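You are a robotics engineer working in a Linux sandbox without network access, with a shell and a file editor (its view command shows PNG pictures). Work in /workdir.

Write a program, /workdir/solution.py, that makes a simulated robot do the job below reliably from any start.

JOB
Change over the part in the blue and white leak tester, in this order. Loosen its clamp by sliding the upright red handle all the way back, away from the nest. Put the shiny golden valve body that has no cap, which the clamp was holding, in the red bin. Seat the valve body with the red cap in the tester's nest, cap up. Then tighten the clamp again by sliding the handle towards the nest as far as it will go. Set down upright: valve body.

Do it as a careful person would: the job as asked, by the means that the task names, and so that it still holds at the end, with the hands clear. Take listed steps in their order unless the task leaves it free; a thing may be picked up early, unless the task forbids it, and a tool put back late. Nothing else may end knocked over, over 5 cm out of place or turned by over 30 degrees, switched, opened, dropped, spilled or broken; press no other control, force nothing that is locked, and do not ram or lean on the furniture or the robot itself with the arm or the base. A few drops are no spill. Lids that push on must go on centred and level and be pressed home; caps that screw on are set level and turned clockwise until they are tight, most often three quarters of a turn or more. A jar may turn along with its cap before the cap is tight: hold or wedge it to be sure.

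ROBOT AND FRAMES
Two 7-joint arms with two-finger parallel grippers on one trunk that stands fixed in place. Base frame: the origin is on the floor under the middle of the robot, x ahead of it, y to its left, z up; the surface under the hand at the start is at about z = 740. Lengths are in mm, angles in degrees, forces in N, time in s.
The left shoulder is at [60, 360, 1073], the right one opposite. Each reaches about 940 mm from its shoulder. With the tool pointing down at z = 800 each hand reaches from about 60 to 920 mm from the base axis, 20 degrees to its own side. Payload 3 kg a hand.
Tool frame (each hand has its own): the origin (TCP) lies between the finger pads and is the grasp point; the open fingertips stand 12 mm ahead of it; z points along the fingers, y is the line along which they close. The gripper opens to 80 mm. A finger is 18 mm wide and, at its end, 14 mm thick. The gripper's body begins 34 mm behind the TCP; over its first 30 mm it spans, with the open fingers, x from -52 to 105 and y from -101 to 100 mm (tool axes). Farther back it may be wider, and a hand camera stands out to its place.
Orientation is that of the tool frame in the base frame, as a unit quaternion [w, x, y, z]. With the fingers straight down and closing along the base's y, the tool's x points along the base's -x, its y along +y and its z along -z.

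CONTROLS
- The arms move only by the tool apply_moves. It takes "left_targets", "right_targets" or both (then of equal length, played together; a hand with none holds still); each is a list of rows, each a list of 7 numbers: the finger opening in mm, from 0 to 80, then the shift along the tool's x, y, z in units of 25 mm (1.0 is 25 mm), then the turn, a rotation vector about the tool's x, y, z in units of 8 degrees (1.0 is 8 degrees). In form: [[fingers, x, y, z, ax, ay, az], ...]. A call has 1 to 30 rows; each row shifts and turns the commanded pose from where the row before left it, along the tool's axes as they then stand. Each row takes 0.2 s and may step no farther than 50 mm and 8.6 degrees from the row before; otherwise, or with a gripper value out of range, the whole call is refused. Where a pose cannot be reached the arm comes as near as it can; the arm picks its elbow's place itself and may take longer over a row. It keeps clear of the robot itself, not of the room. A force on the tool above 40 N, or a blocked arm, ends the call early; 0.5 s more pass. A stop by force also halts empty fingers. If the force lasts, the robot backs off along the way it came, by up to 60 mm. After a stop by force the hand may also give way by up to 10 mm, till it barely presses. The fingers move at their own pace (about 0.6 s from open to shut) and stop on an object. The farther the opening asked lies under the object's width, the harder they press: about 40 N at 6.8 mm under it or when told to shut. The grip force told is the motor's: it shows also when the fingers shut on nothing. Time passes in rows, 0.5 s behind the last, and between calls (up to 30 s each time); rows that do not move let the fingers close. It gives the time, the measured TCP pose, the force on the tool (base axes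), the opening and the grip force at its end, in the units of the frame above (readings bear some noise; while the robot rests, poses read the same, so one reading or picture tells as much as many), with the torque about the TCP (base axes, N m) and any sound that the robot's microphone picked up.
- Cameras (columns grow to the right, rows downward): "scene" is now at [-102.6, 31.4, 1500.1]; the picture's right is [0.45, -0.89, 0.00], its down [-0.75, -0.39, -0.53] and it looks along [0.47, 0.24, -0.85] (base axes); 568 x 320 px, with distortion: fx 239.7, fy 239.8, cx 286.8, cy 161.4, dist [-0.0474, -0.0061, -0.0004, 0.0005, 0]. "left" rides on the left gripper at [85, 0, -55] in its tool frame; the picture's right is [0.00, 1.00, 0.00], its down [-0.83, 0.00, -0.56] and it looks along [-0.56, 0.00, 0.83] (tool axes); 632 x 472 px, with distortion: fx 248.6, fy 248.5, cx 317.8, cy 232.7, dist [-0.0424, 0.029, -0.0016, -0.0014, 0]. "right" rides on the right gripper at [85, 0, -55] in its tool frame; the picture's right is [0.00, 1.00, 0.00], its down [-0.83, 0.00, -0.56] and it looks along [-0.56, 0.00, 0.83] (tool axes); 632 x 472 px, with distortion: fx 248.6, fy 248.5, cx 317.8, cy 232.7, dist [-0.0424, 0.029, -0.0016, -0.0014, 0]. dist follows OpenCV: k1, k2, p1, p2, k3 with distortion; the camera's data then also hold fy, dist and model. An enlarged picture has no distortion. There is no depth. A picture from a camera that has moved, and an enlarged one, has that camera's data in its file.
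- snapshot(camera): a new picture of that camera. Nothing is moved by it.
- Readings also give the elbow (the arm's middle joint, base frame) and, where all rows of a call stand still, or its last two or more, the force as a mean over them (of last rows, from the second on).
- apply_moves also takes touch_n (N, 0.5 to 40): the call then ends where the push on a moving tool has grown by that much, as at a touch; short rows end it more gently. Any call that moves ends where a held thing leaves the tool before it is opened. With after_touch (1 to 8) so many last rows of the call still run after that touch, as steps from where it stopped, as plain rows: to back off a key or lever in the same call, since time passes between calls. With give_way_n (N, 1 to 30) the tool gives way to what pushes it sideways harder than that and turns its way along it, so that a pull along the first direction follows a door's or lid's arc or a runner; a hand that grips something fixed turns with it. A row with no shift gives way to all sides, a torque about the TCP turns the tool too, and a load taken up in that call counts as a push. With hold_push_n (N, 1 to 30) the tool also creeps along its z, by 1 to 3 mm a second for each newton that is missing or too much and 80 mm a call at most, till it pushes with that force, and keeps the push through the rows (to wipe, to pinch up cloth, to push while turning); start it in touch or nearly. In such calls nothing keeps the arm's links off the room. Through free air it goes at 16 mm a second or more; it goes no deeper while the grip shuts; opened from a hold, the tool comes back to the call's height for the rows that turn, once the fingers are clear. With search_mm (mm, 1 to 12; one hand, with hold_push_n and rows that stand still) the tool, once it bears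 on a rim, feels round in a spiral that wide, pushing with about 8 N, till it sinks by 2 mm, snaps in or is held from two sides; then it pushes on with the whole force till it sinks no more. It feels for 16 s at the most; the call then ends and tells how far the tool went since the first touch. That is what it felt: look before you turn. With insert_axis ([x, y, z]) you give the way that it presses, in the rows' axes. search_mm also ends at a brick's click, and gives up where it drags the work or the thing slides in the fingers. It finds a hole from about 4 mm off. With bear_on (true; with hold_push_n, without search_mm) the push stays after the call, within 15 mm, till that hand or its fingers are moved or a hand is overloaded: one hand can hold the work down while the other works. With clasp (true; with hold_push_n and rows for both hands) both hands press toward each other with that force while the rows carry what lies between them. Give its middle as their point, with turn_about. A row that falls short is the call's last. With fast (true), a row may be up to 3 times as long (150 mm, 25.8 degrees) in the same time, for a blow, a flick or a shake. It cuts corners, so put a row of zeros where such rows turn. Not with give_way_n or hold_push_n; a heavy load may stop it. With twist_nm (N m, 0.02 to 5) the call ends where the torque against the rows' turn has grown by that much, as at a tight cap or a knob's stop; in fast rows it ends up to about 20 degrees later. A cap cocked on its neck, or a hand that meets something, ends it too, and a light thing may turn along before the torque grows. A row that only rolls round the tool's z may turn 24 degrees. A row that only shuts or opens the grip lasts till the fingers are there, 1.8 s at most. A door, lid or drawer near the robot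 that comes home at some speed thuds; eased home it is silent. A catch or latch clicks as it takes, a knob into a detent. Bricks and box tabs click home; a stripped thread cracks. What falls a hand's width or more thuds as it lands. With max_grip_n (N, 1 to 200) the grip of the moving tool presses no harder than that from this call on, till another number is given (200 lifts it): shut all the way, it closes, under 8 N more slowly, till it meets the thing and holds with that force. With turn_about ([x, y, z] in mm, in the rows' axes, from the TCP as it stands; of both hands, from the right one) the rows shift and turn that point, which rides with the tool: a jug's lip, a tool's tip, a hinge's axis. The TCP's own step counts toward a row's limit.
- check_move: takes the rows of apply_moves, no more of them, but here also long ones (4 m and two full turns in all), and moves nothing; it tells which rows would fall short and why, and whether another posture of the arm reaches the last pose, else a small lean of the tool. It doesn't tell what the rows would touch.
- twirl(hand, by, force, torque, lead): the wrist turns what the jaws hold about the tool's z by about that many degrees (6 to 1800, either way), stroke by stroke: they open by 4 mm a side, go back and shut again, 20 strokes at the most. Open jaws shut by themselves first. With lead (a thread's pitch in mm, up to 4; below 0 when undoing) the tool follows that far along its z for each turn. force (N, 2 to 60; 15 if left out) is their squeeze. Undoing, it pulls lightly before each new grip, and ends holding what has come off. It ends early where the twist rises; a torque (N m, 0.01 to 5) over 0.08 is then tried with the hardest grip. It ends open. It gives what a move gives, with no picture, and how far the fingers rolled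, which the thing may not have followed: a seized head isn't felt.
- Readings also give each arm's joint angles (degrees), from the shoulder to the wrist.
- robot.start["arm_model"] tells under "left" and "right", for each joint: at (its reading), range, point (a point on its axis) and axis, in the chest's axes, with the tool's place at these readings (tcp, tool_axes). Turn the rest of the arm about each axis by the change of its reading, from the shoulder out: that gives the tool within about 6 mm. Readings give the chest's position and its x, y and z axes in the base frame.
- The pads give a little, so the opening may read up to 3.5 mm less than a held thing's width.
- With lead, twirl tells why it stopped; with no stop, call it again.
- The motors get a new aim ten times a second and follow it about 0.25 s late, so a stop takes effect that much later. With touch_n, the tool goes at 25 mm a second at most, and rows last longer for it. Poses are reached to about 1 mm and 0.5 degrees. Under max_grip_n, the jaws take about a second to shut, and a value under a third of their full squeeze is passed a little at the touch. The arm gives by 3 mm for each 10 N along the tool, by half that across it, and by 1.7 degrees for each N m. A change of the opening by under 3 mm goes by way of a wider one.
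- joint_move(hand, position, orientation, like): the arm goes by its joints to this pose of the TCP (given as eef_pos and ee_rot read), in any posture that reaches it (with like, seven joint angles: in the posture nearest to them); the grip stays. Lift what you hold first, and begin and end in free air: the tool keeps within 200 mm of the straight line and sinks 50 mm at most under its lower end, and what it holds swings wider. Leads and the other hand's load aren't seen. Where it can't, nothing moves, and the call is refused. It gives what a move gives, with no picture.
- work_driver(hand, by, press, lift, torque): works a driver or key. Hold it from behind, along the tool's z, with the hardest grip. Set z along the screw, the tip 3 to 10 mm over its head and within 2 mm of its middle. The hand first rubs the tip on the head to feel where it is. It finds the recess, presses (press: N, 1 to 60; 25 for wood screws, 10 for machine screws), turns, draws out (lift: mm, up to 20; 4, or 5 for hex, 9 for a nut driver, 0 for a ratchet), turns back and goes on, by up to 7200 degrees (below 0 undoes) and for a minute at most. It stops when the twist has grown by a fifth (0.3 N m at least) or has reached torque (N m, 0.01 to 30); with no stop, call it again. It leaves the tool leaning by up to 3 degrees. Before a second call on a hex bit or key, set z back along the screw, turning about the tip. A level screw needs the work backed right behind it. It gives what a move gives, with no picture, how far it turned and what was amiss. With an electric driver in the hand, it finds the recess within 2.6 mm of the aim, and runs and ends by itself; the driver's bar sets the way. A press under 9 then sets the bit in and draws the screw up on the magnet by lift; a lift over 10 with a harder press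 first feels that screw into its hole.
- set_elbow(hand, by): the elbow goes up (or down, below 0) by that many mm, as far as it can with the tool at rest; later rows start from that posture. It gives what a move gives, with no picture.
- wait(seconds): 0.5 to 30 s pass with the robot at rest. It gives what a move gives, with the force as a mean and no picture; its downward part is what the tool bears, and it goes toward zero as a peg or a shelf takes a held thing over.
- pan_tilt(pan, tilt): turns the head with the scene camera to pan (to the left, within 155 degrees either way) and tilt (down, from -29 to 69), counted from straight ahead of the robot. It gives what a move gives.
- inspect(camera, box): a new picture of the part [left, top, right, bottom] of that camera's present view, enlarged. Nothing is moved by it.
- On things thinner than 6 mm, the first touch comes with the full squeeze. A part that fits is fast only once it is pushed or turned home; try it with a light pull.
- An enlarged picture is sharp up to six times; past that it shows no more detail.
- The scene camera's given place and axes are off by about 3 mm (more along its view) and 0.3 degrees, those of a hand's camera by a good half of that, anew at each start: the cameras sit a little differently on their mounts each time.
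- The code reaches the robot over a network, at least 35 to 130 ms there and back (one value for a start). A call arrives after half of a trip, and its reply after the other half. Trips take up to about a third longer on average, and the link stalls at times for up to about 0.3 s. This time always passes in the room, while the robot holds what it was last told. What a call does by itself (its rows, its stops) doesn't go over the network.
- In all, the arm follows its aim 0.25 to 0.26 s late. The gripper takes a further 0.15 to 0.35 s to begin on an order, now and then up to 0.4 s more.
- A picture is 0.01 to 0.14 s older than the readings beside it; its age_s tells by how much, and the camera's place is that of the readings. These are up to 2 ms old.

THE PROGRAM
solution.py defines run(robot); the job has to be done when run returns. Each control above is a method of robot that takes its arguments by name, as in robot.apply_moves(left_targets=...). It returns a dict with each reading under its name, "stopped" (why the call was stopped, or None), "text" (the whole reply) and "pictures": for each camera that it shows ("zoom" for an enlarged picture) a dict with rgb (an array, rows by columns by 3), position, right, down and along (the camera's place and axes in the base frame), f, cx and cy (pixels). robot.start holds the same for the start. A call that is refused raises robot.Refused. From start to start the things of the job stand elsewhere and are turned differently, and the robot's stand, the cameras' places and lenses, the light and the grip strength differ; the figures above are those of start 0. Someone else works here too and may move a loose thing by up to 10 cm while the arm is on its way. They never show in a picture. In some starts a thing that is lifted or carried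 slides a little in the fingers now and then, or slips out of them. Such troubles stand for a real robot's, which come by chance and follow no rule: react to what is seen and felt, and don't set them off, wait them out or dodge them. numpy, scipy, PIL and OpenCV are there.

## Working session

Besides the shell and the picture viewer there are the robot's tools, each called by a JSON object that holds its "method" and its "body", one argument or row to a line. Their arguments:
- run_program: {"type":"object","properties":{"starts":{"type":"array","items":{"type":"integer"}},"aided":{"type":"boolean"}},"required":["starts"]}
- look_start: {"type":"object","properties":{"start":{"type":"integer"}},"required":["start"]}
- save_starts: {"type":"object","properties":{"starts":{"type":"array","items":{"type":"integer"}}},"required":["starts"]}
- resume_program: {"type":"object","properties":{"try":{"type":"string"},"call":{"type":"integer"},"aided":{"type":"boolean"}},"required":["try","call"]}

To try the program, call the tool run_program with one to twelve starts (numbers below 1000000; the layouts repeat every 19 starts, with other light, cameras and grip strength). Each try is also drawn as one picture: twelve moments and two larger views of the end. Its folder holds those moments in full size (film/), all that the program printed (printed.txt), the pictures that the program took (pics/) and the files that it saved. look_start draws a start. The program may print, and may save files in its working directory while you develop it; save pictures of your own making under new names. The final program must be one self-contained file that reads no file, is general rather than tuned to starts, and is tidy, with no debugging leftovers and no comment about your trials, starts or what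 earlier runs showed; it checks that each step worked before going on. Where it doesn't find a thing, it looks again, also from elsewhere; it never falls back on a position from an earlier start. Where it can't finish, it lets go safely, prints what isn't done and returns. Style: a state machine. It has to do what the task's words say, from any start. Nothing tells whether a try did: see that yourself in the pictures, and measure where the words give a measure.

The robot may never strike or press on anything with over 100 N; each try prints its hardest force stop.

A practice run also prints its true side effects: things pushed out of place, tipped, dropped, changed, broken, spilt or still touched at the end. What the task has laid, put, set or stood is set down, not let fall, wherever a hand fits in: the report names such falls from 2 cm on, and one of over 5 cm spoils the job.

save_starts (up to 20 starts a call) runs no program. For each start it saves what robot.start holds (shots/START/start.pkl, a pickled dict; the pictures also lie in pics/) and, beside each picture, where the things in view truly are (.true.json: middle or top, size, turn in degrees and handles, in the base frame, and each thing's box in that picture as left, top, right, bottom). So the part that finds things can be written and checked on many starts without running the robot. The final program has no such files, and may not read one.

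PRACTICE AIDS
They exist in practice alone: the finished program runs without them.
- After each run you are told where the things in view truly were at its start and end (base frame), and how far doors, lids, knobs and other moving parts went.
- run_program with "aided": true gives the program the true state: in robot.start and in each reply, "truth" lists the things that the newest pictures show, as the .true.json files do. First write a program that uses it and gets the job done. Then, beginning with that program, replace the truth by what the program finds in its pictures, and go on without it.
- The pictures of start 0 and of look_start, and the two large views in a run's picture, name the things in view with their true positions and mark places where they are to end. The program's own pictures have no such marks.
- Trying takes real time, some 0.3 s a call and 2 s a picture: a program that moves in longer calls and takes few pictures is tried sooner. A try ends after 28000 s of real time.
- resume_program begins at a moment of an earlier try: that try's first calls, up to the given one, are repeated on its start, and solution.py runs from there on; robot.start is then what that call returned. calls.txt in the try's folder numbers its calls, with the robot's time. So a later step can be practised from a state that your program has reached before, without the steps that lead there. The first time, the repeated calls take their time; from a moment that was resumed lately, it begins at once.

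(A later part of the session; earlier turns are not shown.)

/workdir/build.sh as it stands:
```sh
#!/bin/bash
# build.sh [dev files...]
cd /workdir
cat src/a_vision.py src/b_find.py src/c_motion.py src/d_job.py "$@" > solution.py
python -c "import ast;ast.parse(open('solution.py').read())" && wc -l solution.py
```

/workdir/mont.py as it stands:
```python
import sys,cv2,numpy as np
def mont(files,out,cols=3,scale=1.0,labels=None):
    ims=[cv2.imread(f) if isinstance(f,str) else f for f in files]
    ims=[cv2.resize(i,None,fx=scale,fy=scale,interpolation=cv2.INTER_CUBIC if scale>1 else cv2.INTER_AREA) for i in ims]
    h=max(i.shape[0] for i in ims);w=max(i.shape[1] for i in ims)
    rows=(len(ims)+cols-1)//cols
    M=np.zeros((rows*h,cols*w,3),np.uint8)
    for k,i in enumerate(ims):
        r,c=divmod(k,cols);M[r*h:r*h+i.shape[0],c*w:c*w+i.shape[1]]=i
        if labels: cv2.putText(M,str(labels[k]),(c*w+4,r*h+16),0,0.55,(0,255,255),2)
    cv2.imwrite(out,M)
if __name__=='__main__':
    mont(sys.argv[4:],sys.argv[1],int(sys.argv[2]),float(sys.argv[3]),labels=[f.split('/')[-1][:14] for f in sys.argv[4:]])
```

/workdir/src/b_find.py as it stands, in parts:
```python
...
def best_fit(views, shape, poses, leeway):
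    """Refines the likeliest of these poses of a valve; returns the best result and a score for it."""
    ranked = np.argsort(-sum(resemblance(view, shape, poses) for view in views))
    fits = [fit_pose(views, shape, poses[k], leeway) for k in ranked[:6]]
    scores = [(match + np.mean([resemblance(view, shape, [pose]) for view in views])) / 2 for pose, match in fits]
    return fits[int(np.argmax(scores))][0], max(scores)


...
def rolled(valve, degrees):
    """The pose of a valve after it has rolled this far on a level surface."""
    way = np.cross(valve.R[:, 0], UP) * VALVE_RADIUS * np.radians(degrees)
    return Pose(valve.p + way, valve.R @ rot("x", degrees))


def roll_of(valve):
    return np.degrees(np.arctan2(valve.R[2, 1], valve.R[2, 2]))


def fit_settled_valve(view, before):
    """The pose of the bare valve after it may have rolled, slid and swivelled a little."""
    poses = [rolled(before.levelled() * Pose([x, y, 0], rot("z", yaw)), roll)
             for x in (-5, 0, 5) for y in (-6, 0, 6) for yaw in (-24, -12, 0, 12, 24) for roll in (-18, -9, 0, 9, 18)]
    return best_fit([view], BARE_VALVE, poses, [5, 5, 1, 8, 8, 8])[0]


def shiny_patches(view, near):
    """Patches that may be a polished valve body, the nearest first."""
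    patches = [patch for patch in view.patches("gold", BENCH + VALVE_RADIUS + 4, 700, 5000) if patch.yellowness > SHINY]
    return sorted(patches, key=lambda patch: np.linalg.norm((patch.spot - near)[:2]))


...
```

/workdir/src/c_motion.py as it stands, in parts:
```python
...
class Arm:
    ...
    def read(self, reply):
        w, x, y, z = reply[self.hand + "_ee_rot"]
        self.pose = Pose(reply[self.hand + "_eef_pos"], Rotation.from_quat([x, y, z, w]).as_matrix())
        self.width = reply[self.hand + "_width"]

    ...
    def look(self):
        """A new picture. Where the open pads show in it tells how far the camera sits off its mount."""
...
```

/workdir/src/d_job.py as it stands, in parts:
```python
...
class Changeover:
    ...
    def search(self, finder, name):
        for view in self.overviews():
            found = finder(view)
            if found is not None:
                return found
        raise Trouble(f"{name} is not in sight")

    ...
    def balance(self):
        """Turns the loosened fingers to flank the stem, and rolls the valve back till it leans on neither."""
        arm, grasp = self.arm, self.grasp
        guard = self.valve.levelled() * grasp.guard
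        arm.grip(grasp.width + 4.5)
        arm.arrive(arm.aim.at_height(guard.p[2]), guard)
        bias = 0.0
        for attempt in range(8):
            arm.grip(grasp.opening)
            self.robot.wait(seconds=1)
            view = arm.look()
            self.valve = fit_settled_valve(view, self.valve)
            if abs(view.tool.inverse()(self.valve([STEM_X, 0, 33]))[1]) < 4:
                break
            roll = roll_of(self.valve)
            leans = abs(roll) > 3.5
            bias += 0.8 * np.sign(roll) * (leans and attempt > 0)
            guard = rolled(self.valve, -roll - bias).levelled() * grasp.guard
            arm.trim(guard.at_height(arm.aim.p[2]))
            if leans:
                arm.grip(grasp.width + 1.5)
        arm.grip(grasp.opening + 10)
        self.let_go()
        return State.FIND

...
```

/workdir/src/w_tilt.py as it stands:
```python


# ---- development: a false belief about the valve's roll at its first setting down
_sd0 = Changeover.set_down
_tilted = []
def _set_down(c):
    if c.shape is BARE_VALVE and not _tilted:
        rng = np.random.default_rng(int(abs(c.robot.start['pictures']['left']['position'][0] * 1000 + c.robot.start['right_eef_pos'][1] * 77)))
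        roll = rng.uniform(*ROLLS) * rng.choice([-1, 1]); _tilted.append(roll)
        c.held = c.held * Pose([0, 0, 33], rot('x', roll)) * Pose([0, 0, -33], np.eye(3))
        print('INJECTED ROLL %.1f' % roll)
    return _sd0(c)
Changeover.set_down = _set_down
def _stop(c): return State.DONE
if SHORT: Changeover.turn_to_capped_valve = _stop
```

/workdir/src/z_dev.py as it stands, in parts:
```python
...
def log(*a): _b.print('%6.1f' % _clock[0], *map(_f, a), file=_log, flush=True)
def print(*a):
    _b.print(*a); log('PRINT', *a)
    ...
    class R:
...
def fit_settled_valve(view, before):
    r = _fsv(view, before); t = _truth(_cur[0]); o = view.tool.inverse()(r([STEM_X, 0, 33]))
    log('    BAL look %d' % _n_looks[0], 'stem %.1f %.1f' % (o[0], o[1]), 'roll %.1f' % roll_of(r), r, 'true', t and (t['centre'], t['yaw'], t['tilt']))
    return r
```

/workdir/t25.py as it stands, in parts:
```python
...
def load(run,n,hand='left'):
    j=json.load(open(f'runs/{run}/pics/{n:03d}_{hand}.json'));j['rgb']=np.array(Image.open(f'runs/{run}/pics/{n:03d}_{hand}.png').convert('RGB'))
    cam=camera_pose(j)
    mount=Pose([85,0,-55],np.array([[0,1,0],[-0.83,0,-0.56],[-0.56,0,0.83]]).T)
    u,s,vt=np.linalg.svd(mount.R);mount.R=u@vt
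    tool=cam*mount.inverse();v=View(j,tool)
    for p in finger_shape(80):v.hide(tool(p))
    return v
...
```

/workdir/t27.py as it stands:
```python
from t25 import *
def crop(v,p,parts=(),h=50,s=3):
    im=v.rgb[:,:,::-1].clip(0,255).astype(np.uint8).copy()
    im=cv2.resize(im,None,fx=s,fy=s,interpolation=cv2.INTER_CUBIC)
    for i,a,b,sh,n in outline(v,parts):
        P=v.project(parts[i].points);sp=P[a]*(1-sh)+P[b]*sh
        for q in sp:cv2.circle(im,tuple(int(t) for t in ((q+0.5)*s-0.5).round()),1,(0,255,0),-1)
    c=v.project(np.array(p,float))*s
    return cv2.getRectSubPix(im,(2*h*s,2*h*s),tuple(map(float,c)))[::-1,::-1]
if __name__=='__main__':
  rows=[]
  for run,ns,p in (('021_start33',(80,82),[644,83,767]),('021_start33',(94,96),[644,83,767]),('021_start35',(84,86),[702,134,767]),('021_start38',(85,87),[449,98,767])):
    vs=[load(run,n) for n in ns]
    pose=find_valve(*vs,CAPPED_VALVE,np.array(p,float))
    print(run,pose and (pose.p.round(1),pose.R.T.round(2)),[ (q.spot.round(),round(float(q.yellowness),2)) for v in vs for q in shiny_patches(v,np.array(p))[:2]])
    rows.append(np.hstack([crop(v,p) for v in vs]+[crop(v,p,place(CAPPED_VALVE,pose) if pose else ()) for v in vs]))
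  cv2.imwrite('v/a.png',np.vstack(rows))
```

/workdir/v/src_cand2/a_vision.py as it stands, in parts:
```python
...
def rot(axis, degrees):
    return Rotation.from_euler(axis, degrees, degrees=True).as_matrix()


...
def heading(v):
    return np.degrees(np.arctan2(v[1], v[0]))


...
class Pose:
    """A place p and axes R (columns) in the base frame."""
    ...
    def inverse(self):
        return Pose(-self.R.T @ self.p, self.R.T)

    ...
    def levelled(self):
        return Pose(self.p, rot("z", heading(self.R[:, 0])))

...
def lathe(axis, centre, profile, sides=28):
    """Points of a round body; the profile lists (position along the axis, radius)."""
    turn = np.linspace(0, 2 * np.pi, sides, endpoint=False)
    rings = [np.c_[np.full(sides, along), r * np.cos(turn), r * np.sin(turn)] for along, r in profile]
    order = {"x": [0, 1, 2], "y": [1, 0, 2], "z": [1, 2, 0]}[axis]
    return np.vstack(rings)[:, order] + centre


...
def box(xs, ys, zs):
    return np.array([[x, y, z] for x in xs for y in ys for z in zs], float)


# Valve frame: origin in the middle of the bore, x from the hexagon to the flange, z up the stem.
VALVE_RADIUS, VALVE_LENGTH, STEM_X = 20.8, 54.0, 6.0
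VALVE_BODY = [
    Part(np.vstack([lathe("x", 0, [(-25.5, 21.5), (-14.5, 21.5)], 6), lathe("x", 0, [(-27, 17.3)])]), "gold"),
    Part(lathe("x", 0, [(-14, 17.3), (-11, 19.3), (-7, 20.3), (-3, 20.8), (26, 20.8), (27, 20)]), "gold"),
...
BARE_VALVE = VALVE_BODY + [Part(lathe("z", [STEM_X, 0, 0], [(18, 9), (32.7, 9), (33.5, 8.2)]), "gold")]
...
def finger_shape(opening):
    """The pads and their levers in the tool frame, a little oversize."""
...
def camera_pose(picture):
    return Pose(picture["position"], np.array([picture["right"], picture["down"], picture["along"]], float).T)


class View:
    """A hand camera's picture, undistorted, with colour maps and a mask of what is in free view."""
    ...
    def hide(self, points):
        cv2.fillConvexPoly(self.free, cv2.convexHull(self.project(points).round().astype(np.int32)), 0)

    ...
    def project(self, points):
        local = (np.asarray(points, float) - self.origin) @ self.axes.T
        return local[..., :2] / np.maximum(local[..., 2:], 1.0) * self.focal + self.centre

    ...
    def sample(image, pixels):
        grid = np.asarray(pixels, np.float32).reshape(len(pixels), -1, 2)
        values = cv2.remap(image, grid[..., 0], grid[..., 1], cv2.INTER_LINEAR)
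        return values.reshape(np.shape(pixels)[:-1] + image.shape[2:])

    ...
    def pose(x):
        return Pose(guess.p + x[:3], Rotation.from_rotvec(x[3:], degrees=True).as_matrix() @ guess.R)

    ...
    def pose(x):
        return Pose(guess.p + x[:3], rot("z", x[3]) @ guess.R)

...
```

```bash
cd /workdir && cat t33.py | head -40
```

```text
from t27 import *
import re, pickle, os
def entries(run):
    pics = sorted((int(os.path.basename(f)[:3]), os.path.basename(f)[4:-5]) for f in glob.glob(f'runs/{run}/pics/*.json') if 'scene' not in f and '/000_' not in f)
    L = open(f'runs/{run}/log.txt').read().split('\n')
    n = sum(' look ' in l for l in L)
    if n != len(pics): return n, len(pics), []
    out, k, w, bare = [], 0, 80, True
    for l in L:
        if ' look ' in l: k += 1
        m = re.search(r' w ([\d.]+) F', l)
        if m: w = float(m[1])
        if 'FIND valve None' in l: bare = False
        m = re.search(r'(EXAMINED|LOAD \w+) (.*) true (\[\[.*)$', l)
        if m and bare:
            c, yaw, tilt = eval(m[3])
            e = re.search(r'\[([^\]]*)\] yaw (\S+) tilt (\S+)\)', m[2])
            est = e and ([float(x) for x in e[1].split()], float(e[2]), float(e[3]))
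            ex = m[1] == 'EXAMINED'
            out.append(dict(run=run, t=float(l[:6]), kind='ex' if ex else 'load', pics=pics[k - 2:k] if ex else pics[k - 1:k], w=w, centre=c, yaw=yaw, tilt=tilt, est=est))
    return n, len(pics), out
if __name__ == '__main__':
    D = []
    for d in sorted(glob.glob('runs/0[1-4]*_start*')):
        if os.path.exists(d + '/log.txt'):
            n, m, e = entries(d[5:]); D += e
            if n != m: print(d, n, m, end='; ')
    pickle.dump(D, open('v/bare.pkl', 'wb'))
    print(len(D), collections.Counter((e['kind'], e['tilt'] > 8) for e in D))
```

```bash
cd /workdir && cat t27.py | head -30; grep -h "BALANCE aside" runs/049*/log.txt runs/050*/log.txt | wc -l
```

```text
from t25 import *
def crop(v,p,parts=(),h=50,s=3):
    im=v.rgb[:,:,::-1].clip(0,255).astype(np.uint8).copy()
    im=cv2.resize(im,None,fx=s,fy=s,interpolation=cv2.INTER_CUBIC)
    for i,a,b,sh,n in outline(v,parts):
        P=v.project(parts[i].points);sp=P[a]*(1-sh)+P[b]*sh
        for q in sp:cv2.circle(im,tuple(int(t) for t in ((q+0.5)*s-0.5).round()),1,(0,255,0),-1)
    c=v.project(np.array(p,float))*s
    return cv2.getRectSubPix(im,(2*h*s,2*h*s),tuple(map(float,c)))[::-1,::-1]
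if __name__=='__main__':
  rows=[]
  for run,ns,p in (('021_start33',(80,82),[644,83,767]),('021_start33',(94,96),[644,83,767]),('021_start35',(84,86),[702,134,767]),('021_start38',(85,87),[449,98,767])):
    vs=[load(run,n) for n in ns]
    pose=find_valve(*vs,CAPPED_VALVE,np.array(p,float))
    print(run,pose and (pose.p.round(1),pose.R.T.round(2)),[ (q.spot.round(),round(float(q.yellowness),2)) for v in vs for q in shiny_patches(v,np.array(p))[:2]])
    rows.append(np.hstack([crop(v,p) for v in vs]+[crop(v,p,place(CAPPED_VALVE,pose) if pose else ()) for v in vs]))
  cv2.imwrite('v/a.png',np.vstack(rows))
27
```

```bash
cd /workdir && cat t25.py | head -24
python - <<'E'
import re
s=open('src/b_find.py').read()
old=s[s.index('def fit_settled_valve'):s.index('def shiny_patches')]
new='''def find_stem_top(view, near):
    """The middle of the bare stem's top, which shows as a light ring round a dark hole."""
    steps = np.arange(-12, 12, 0.3)
    spots = near + box(steps, steps, [0])
    hole, ring = (np.log(view.sample(view.rgb[..., 1], view.project(spots[:, None] + circle)) + 10)
                  for circle in (lathe("z", 0, [(0, 3.6)]), lathe("z", 0, [(0, 6.2)])))
    return spots[np.argmax(np.percentile(ring - hole, 25, axis=1) + np.mean(ring - hole, 1))]


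def fit_settled_valve(view, before):
    """The pose of the bare valve after it may have rolled, slid and swivelled a little."""
    poses = [rolled(before.levelled() * Pose([x, y, 0], rot("z", yaw)), roll)
             for x in (-5, 0, 5) for y in (-6, 0, 6) for yaw in (-24, -12, 0, 12, 24) for roll in (-18, -9, 0, 9, 18)]
    valve = best_fit([view], BARE_VALVE, poses, [5, 5, 1, 8, 8, 8])[0].levelled()
    x, y, z = valve.inverse()(find_stem_top(view, valve(STEM_TOP)))
    return valve * Pose([x - STEM_X, 0, 0], rot("x", heading([z, -y])))


'''
open('src/b_find.py','w').write(s.replace(old,new))
s=open('src/a_vision.py').read()
s=s.replace("VALVE_RADIUS, VALVE_LENGTH, STEM_X = 20.8, 54.0, 6.0\n","VALVE_RADIUS, VALVE_LENGTH, STEM_X = 20.8, 54.0, 6.0\nSTEM_TOP = (STEM_X, 0, 33.5)\n")
open('src/a_vision.py','w').write(s)
E
```

```text
import glob,sys,time,collections,json
from PIL import Image
for f in sorted(glob.glob('/workdir/src/[a-d]_*.py')):exec(open(f).read())
def load(run,n,hand='left'):
    j=json.load(open(f'runs/{run}/pics/{n:03d}_{hand}.json'));j['rgb']=np.array(Image.open(f'runs/{run}/pics/{n:03d}_{hand}.png').convert('RGB'))
    cam=camera_pose(j)
    mount=Pose([85,0,-55],np.array([[0,1,0],[-0.83,0,-0.56],[-0.56,0,0.83]]).T)
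    u,s,vt=np.linalg.svd(mount.R);mount.R=u@vt
    tool=cam*mount.inverse();v=View(j,tool)
    for p in finger_shape(80):v.hide(tool(p))
    return v
def mk(side):
    a=Arm.__new__(Arm);a.hand='left' if side>0 else 'right';a.shoulder=np.array([60,360*side,1073.]);a.aim=Pose([500,0,950],DOWN);a.reaches=lambda w:True;return a
def case(run,N,binp,biny,valve):
    c=Changeover.__new__(Changeover);c.left,c.right=mk(1),mk(-1);c.arm=c.left;c.use=lambda a:setattr(c,'arm',a)
    c.tester=Pose(N,np.eye(3));c.slide=0;c.bin=Pose([*binp,740],rot('z',biny));c.shape=CAPPED_VALVE
    ns=[int(f[-13:-10]) for f in sorted(glob.glob(f'runs/{run}/pics/*_left.json'))]
    ov=[n for n in ns if n and abs(load(run,n).tool.p-[520,60,1080]).max()<8]
    c.view=load(run,ov[-1]);c.clutter=find_clutter(c.view);c.valve=valve
    return c
if __name__=='__main__':
  for run,N,b,by,p,yaw,roll in [('019_start33',[740,135,768],[523,-37],8.8,[654.8,124.4,761],-91.3,-60),('019_start34',[740,185,768],[326,-9],8.6,[467.5,133.4,761],-88.4,107),('019_start38',[790,185,768],[528.6,-20],45.6,[387.4,14.9,760],122.7,60)]:
    c=case(run,N,b,by,Pose(p,rot('z',yaw)@rot('x',roll)))
    print(run,'stem',c.valve.R[:,2].round(2))
```

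```bash
cd /workdir && cat > t36.py <<'E'
from t25 import *
import re, os
from mont import mont
def load2(run, f, w, err):
    j=json.load(open(f[:-4]+'.json'));j['rgb']=np.array(Image.open(f).convert('RGB'))
    cam=camera_pose(j)
    mount=Pose([85,0,-55],np.array([[0,1,0],[-0.83,0,-0.56],[-0.56,0,0.83]]).T)
    u,s,vt=np.linalg.svd(mount.R);mount.R=u@vt
    tool=cam*mount.inverse();v=View(j,tool); v.origin=v.origin-tool.R@err
    for p in finger_shape(w):v.hide(tool(p))
    return v
ims=[];lab=[]
for d in sorted(glob.glob('runs/049*')+glob.glob('runs/05*')):
    L=open(d+'/log.txt').read().split('\n')
    fs=sorted(f for f in glob.glob(d+'/pics/*.png') if 'scene' not in f and '/000_' not in f)
    k=0
    for l in L:
        m=re.search(r'^\s*[\d.]+\s+look (\d+) \[(.*)\]',l)
        if m: k=int(m[1]); err=np.array(m[2].split(),float)
        m=re.search(r' w ([\d.]+) F',l)
        if m: w=float(m[1])
        m=re.search(r'BALANCE valve \(\[(.*)\] yaw (\S+)',l)
        if m: before=Pose(np.array(m[1].split(),float),rot('z',float(m[2])))
        if 'BAL look' in l or 'BALANCE aside' in l:
            c,yaw,tilt=eval(l[l.index('true')+5:])
            v=load2(d,fs[k-1],w,err); t=time.process_time()
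            r=fit_settled_valve(v,before); before=r
            o=v.tool.inverse()(r(STEM_TOP))
            print(d[5:],k,'w',w,'stem',o.round(1),'roll %.1f true %d'%(roll_of(r),tilt),'yaw %.0f %.0f'%(heading(r.R[:,0]),yaw),(r([0,0,6.4])-c).round(1),'%.1fs'%(time.process_time()-t))
            im=cv2.resize(v.rgb[:,:,::-1].clip(0,255).astype(np.uint8),None,fx=2,fy=2,interpolation=cv2.INTER_CUBIC)
            for q in v.project(r(lathe('z',STEM_TOP,[(0,5),(0,8.2)],16))): cv2.circle(im,tuple(int(t) for t in ((q+0.5)*2-0.5).round()),1,(0,255,0),-1)
            ims.append(im[560:760,540:740]);lab.append(d[-2:]+' %d'%k)
mont(ims,'v/a.png',8,1,lab)
E
python t36.py
```

```text
049_start19 12 w 30.4 stem [ 1.1 -2.   2.9] roll 0.1 true 0 yaw -29 -29 [-0.6  0.2  0.5] 0.2s
049_start59 12 w 30.2 stem [-0.3 -0.9  2.9] roll 0.8 true 0 yaw -150 -149 [-0.5 -0.   0.4] 0.2s
049_start65 12 w 31.0 stem [5.1 2.7 2.2] roll -0.2 true 0 yaw -115 -115 [ 0.2 -0.7  0.3] 0.2s
050_start52 12 w 30.3 stem [ 1.  -1.9  3.4] roll -0.5 true 0 yaw -149 -150 [-0.8  0.3  0.9] 0.2s
050_start60 12 w 31.1 stem [-9.2 -6.3  2.2] roll 0.9 true 1 yaw -153 -153 [0.8 0.8 0.7] 0.1s
050_start60 13 w 30.3 stem [-9.3 -6.4  2.7] roll 0.3 true 0 yaw -152 -152 [-0.6  0.1  0.4] 0.1s
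050_start60 14 w 31.3 stem [-9.8 -6.8  3.2] roll -0.6 true 0 yaw -151 -150 [ 0.4 -0.4  0.3] 0.1s
050_start60 15 w 30.6 stem [-9.6 -5.9  2.3] roll -0.5 true 0 yaw -145 -145 [-0.4  0.   0.1] 0.1s
050_start60 16 w 31.1 stem [-9.3 -5.7  2.5] roll -1.4 true 0 yaw -154 -153 [ 1.3 -1.3  0.4] 0.1s
050_start60 17 w 31.1 stem [-8.3 -5.2  2.4] roll -0.7 true 0 yaw -152 -152 [ 0.1 -0.7  0.5] 0.1s
050_start60 18 w 30.2 stem [-7.8 -6.   2.5] roll 0.4 true 0 yaw -154 -155 [-0.6 -0.2  0.5] 0.1s
050_start60 19 w 30.5 stem [-6.4 -0.5  3. ] roll 0.8 true 0 yaw -151 -151 [-0.7 -0.7  0.6] 0.1s
050_start61 13 w 31.2 stem [7.2 6.4 0.9] roll -1.0 true 1 yaw -112 -112 [0.3 0.1 0.5] 0.1s
050_start61 14 w 30.4 stem [6.  1.2 1.2] roll 0.5 true 0 yaw -114 -114 [ 0.5 -0.9  0.8] 0.1s
050_start68 13 w 30.6 stem [5.4 4.7 2. ] roll -0.4 true 0 yaw -115 -115 [-0.2 -0.1  0.5] 0.1s
050_start68 14 w 30.5 stem [6.5 5.6 1.6] roll -1.1 true 1 yaw -114 -115 [-0.1 -0.8  0.9] 0.1s
050_start69 13 w 30.4 stem [-4.4 -5.4  1.8] roll 5.2 true 5 yaw -131 -131 [ 0.1  0.  -0.3] 0.1s
050_start69 14 w 30.9 stem [-5.  -5.4  1.2] roll 4.8 true 4 yaw -131 -131 [ 0.3  0.4 -0.3] 0.1s
050_start69 15 w 31.5 stem [-5.8 -4.3  1.4] roll 5.9 true 6 yaw -131 -130 [-0.2  0.4 -0.1] 0.2s
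050_start69 16 w 31.3 stem [-7.3 -5.8  1.6] roll 3.7 true 3 yaw -132 -131 [-0.1 -0.2 -0.2] 0.2s
050_start69 17 w 30.8 stem [-8.5 -5.8  0.9] roll 3.7 true 4 yaw -133 -132 [-0.3 -0.2  0. ] 0.1s
050_start69 18 w 31.0 stem [-9.6 -6.1  0.5] roll 3.4 true 2 yaw -132 -131 [ 0.1 -0.1  1.1] 0.1s
050_start69 19 w 30.9 stem [-12.2  -7.2   1.4] roll 0.7 true 1 yaw -139 -138 [ 0.2 -0.4  1.1] 0.2s
050_start69 20 w 30.9 stem [-11.1  -7.2   0.8] roll 1.3 true 1 yaw -141 -140 [-0.2 -0.6  1.1] 0.2s
050_start69 21 w 31.1 stem [-12.1  -7.2   0.2] roll 2.7 true 2 yaw -142 -141 [-0.4 -0.4  1.2] 0.2s
050_start69 22 w 31.1 stem [-12.9  -7.9   0.7] roll 2.3 true 2 yaw -144 -143 [-0.2 -0.6  1.2] 0.2s
050_start70 13 w 30.4 stem [ 2.  -4.9  2.3] roll 0.7 true 20 yaw -163 -162 [-3.  -3.1  1.4] 0.2s
051_start60 12 w 30.3 stem [ 0.4 -4.8  5.5] roll 1.5 true 0 yaw 180 -180 [-0.8 -0.2  0.9] 0.2s
051_start60 13 w 30.3 stem [2.3 1.1 4.6] roll 1.0 true 0 yaw 179 -180 [-1.4 -0.6  1.1] 0.2s
051_start61 13 w 30.7 stem [ 2.  -6.8  6.5] roll -1.5 true 1 yaw -59 -59 [-0.4  0.1  0.9] 0.2s
051_start61 14 w 30.7 stem [1.9 0.  5.7] roll 0.1 true 0 yaw -59 -59 [-0.2 -0.1  0.6] 0.2s
051_start68 13 w 30.2 stem [3.5 5.3 4.7] roll -1.6 true 1 yaw -117 -117 [ 0.4 -0.6  0.6] 0.2s
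051_start68 14 w 30.2 stem [ 1.9 -0.5  5.3] roll -0.5 true 0 yaw -117 -117 [ 0.1 -0.8  0.7] 0.1s
051_start68 15 w 30.6 stem [ 0.2 -3.   3.7] roll -6.6 true 7 yaw -116 -117 [ 0.5  1.  -0.2] 0.1s
051_start69 13 w 30.5 stem [ 2.  -6.1  4.1] roll 0.1 true 0 yaw -133 -132 [-0.8 -1.3  1.4] 0.2s
051_start69 14 w 30.5 stem [1.1 0.1 4.6] roll 0.5 true 0 yaw -132 -132 [-0.8 -0.7  1.4] 0.2s
051_start70 13 w 30.1 stem [ 1.5 -3.7  5.5] roll 1.7 true 0 yaw -158 -158 [-0.5 -0.7  1. ] 0.2s
051_start70 14 w 30.1 stem [ 2.4 -0.6  5.6] roll 0.5 true 0 yaw -158 -158 [-1.2 -1.1  1.2] 0.2s
```

View /workdir/v/a.png

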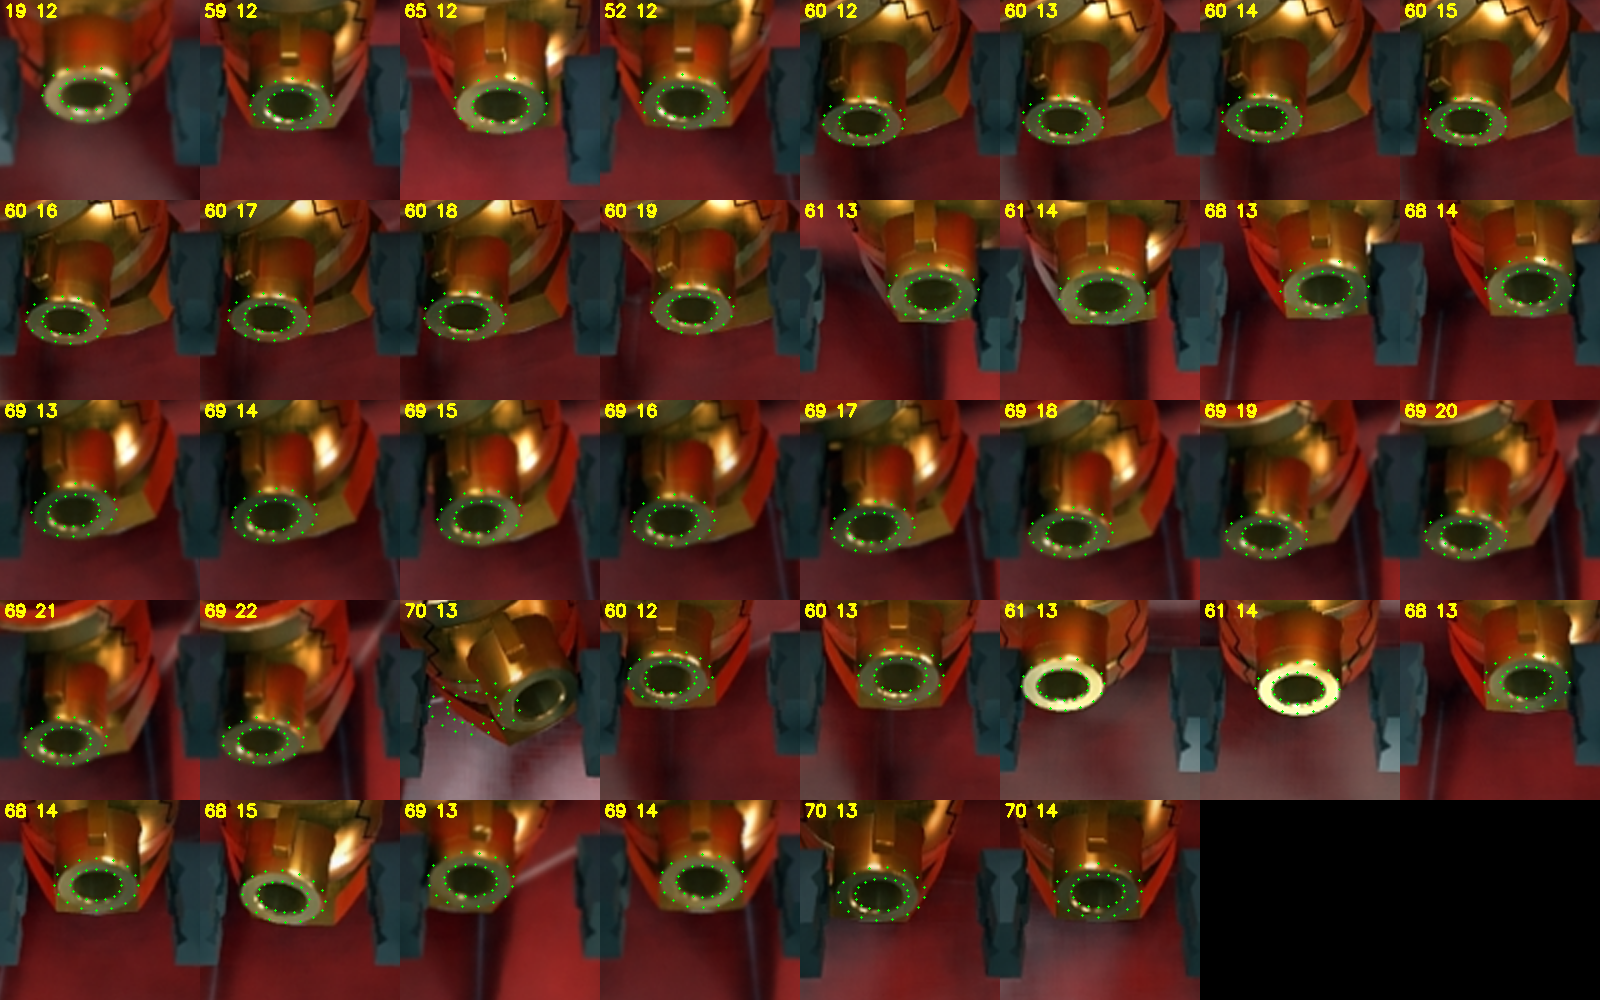

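```bash
cd /workdir && python - <<'E'
s=open('src/b_find.py').read()
s=s.replace("    steps = np.arange(-12, 12, 0.3)\n    spots = near + box(steps, steps, [0])\n","    steps = np.arange(-18, 18, 0.3)\n    spots = near + box(steps, steps, [0])\n")
open('src/b_find.py','w').write(s)
s=open('src/d_job.py').read()
old=s[s.index("            self.robot.wait(seconds=1)\n"):s.index("            bias += 0.8")]
new='''            self.robot.wait(seconds=2)
            view = arm.look()
            self.valve = fit_settled_valve(view, self.valve)
            roll = roll_of(self.valve)
            leans = abs(roll) > 3
            if not leans and abs(view.tool.inverse()(self.valve(STEM_TOP))[1]) < 4:
                break
'''
open('src/d_job.py','w').write(s.replace(old,new))
E
python t36.py | awk '{print $1,$2,$(NF-11),$(NF-10),$(NF-9),$(NF-8),$(NF-7)}' | head -0; python t36.py | grep -E "start70|start68"; echo 'ROLLS=(2,10);SHORT=True' > inj.py; ./build.sh src/z_dev.py inj.py src/w_tilt.py
```

```text
050_start68 13 w 30.6 stem [5.4 4.7 2. ] roll -0.4 true 0 yaw -115 -115 [-0.2 -0.1  0.5] 0.2s
050_start68 14 w 30.5 stem [6.5 5.6 1.6] roll -1.1 true 1 yaw -114 -115 [-0.1 -0.8  0.9] 0.2s
050_start70 13 w 30.4 stem [ 2.  -4.9  2.3] roll 0.7 true 20 yaw -163 -162 [-3.  -3.1  1.4] 0.3s
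051_start68 13 w 30.2 stem [3.5 5.3 4.7] roll -1.6 true 1 yaw -117 -117 [ 0.4 -0.6  0.6] 0.2s
051_start68 14 w 30.2 stem [ 1.9 -0.5  5.3] roll -0.5 true 0 yaw -117 -117 [ 0.1 -0.8  0.7] 0.2s
051_start68 15 w 30.6 stem [ 0.2 -3.   3.7] roll -6.6 true 7 yaw -116 -117 [ 0.5  1.  -0.2] 0.2s
051_start70 13 w 30.1 stem [ 1.5 -3.7  5.5] roll 1.7 true 0 yaw -158 -158 [-0.5 -0.7  1. ] 0.2s
051_start70 14 w 30.1 stem [ 2.4 -0.6  5.6] roll 0.5 true 0 yaw -158 -158 [-1.2 -1.1  1.2] 0.2s
1302 solution.py
```

```bash
cd /workdir && python - <<'E'
s=open('src/b_find.py').read()
old=s[s.index('def find_stem_top'):s.index('def shiny_patches')]
new='''def fit_settled_valve(view, before):
    """The pose of the bare valve after it may have rolled, slid and swivelled a little."""
    poses = [rolled(before.levelled() * Pose([x, y, 0], rot("z", yaw)), roll)
             for x in (-5, 0, 5) for y in (-6, 0, 6) for yaw in (-24, -12, 0, 12, 24) for roll in (-18, -9, 0, 9, 18)]
    valve = best_fit([view], BARE_VALVE, poses, [5, 5, 1, 8, 8, 8])[0].levelled()
    # The outline hardly shows the roll, but the stem's top does: a light ring round a dark hole.
    poses = [valve * Pose([x, 0, 0], R) for R in rot("x", np.arange(-30, 30, 0.5)[:, None]) for x in range(-6, 7)]
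    circles = lathe("z", STEM_TOP, [(0, 3.6), (0, 6.2)])
    green = view.sample(view.rgb[..., 1], view.project([pose(circles) for pose in poses]))
    hole, ring = np.split(np.log(green + 10), 2, axis=1)
    return poses[np.argmax(np.percentile(ring - hole, 25, axis=1) + np.mean(ring - hole, 1))]


'''
open('src/b_find.py','w').write(s.replace(old,new))
E
python t36.py
```

```text
049_start19 12 w 30.4 stem [ 0.7 -2.   3. ] roll 0.0 true 0 yaw -29 -29 [-0.3  0.   0.5] 0.2s
049_start59 12 w 30.2 stem [-0.1 -0.8  2.9] roll 1.0 true 0 yaw -150 -149 [-0.7 -0.1  0.4] 0.2s
049_start65 12 w 31.0 stem [4.8 2.9 2.2] roll 0.0 true 0 yaw -115 -115 [ 0.3 -0.4  0.3] 0.2s
050_start52 12 w 30.3 stem [ 0.8 -1.   3.4] roll 1.0 true 0 yaw -149 -150 [-0.7  0.6  0.9] 0.2s
050_start60 12 w 31.1 stem [-9.1 -6.6  2.2] roll 0.5 true 1 yaw -153 -153 [0.6 0.6 0.7] 0.2s
050_start60 13 w 30.3 stem [-9.2 -6.3  2.7] roll 0.5 true 0 yaw -152 -152 [-0.7  0.1  0.4] 0.2s
050_start60 14 w 31.3 stem [-9.1 -6.4  3.2] roll 0.5 true 0 yaw -151 -150 [-0.1 -0.5  0.3] 0.2s
050_start60 15 w 30.6 stem [-8.7 -5.4  2.3] roll 1.0 true 0 yaw -145 -145 [-0.8 -0.1  0.2] 0.2s
050_start60 16 w 31.1 stem [-9.7 -5.6  2.5] roll -1.5 true 0 yaw -154 -153 [ 1.6 -1.1  0.4] 0.2s
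050_start60 17 w 31.1 stem [-8.3 -4.4  2.2] roll 0.5 true 0 yaw -152 -152 [ 0.4 -0.3  0.7] 0.2s
050_start60 18 w 30.2 stem [-7.3 -6.   2.4] roll 1.0 true 0 yaw -155 -155 [-1.  -0.4  0.6] 0.2s
050_start60 19 w 30.5 stem [-6.2 -0.8  3. ] roll 0.5 true 0 yaw -151 -151 [-0.9 -0.9  0.6] 0.2s
050_start61 13 w 31.2 stem [7.4 6.1 0.9] roll -1.5 true 1 yaw -112 -112 [ 0.3 -0.1  0.5] 0.2s
050_start61 14 w 30.4 stem [6.1 0.9 1. ] roll 0.0 true 0 yaw -114 -114 [ 0.4 -1.1  0.9] 0.2s
050_start68 13 w 30.6 stem [5.2 4.9 2. ] roll 0.0 true 0 yaw -115 -115 [-0.1  0.2  0.5] 0.2s
050_start68 14 w 30.5 stem [6.1 5.7 1.7] roll -1.0 true 1 yaw -114 -115 [ 0.  -0.4  0.9] 0.2s
050_start69 13 w 30.4 stem [-4.4 -5.2  1.8] roll 5.5 true 5 yaw -131 -131 [ 0.2  0.1 -0.3] 0.2s
050_start69 14 w 30.9 stem [-4.9 -5.6  1.1] roll 4.5 true 4 yaw -131 -131 [ 0.2  0.3 -0.3] 0.2s
050_start69 15 w 31.5 stem [-6.  -4.6  1.4] roll 5.5 true 6 yaw -131 -130 [-0.1  0.4 -0.1] 0.2s
050_start69 16 w 31.3 stem [-7.4 -5.6  1.6] roll 4.0 true 3 yaw -132 -131 [ 0.  -0.1 -0.2] 0.2s
050_start69 17 w 30.8 stem [-8.2 -5.7  0.9] roll 4.0 true 4 yaw -133 -132 [-0.4 -0.4  0. ] 0.2s
050_start69 18 w 31.0 stem [-9.5 -6.   0.5] roll 3.5 true 2 yaw -132 -131 [ 0.  -0.2  1.1] 0.2s
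050_start69 19 w 30.9 stem [-12.2  -7.    1.4] roll 1.0 true 1 yaw -139 -138 [ 0.2 -0.4  1.1] 0.2s
050_start69 20 w 30.9 stem [-11.   -7.4   0.8] roll 1.0 true 1 yaw -141 -140 [-0.2 -0.6  1.1] 0.2s
050_start69 21 w 31.1 stem [-12.3  -7.4   0.3] roll 2.5 true 2 yaw -142 -141 [-0.3 -0.4  1.1] 0.2s
050_start69 22 w 31.1 stem [-12.8  -8.1   0.7] roll 2.0 true 2 yaw -144 -143 [-0.3 -0.7  1.2] 0.2s
050_start70 13 w 30.4 stem [2.  6.1 4.1] roll 19.0 true 20 yaw -163 -162 [-0.4 -0.2  1.1] 0.2s
051_start60 12 w 30.3 stem [-0.1 -4.5  5.5] roll 2.0 true 0 yaw 180 -180 [-0.2 -0.1  0.9] 0.2s
051_start60 13 w 30.3 stem [2.2 1.1 4.6] roll 1.0 true 0 yaw 179 -180 [-1.4 -0.6  1.1] 0.2s
051_start61 13 w 30.7 stem [ 2.1 -7.1  6.5] roll -1.0 true 1 yaw -59 -59 [-0.5  0.2  0.9] 0.2s
051_start61 14 w 30.7 stem [1.8 0.4 5.7] roll -0.5 true 0 yaw -59 -59 [-0.1 -0.1  0.6] 0.2s
051_start68 13 w 30.2 stem [3.3 5.4 4.7] roll -1.5 true 1 yaw -117 -117 [ 0.5 -0.4  0.6] 0.2s
051_start68 14 w 30.2 stem [ 1.8 -0.6  5.3] roll -0.5 true 0 yaw -117 -117 [ 0.2 -0.6  0.7] 0.2s
051_start68 15 w 30.6 stem [-0.1 -3.   3.7] roll -6.5 true 7 yaw -116 -117 [ 0.7  1.3 -0.2] 0.2s
051_start69 13 w 30.5 stem [ 1.8 -6.2  4.1] roll 0.0 true 0 yaw -133 -132 [-0.6 -1.1  1.4] 0.2s
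051_start69 14 w 30.5 stem [1.  0.1 4.6] roll 0.5 true 0 yaw -132 -132 [-0.8 -0.6  1.3] 0.2s
051_start70 13 w 30.1 stem [ 1.6 -3.8  5.5] roll 1.5 true 0 yaw -158 -158 [-0.6 -0.7  1. ] 0.2s
051_start70 14 w 30.1 stem [ 2.9 -0.8  5.5] roll 0.0 true 0 yaw -158 -158 [-1.6 -1.2  1.3] 0.2s
```

```bash
cd /workdir && ./build.sh src/z_dev.py inj.py src/w_tilt.py
```

```text
1297 solution.py
```

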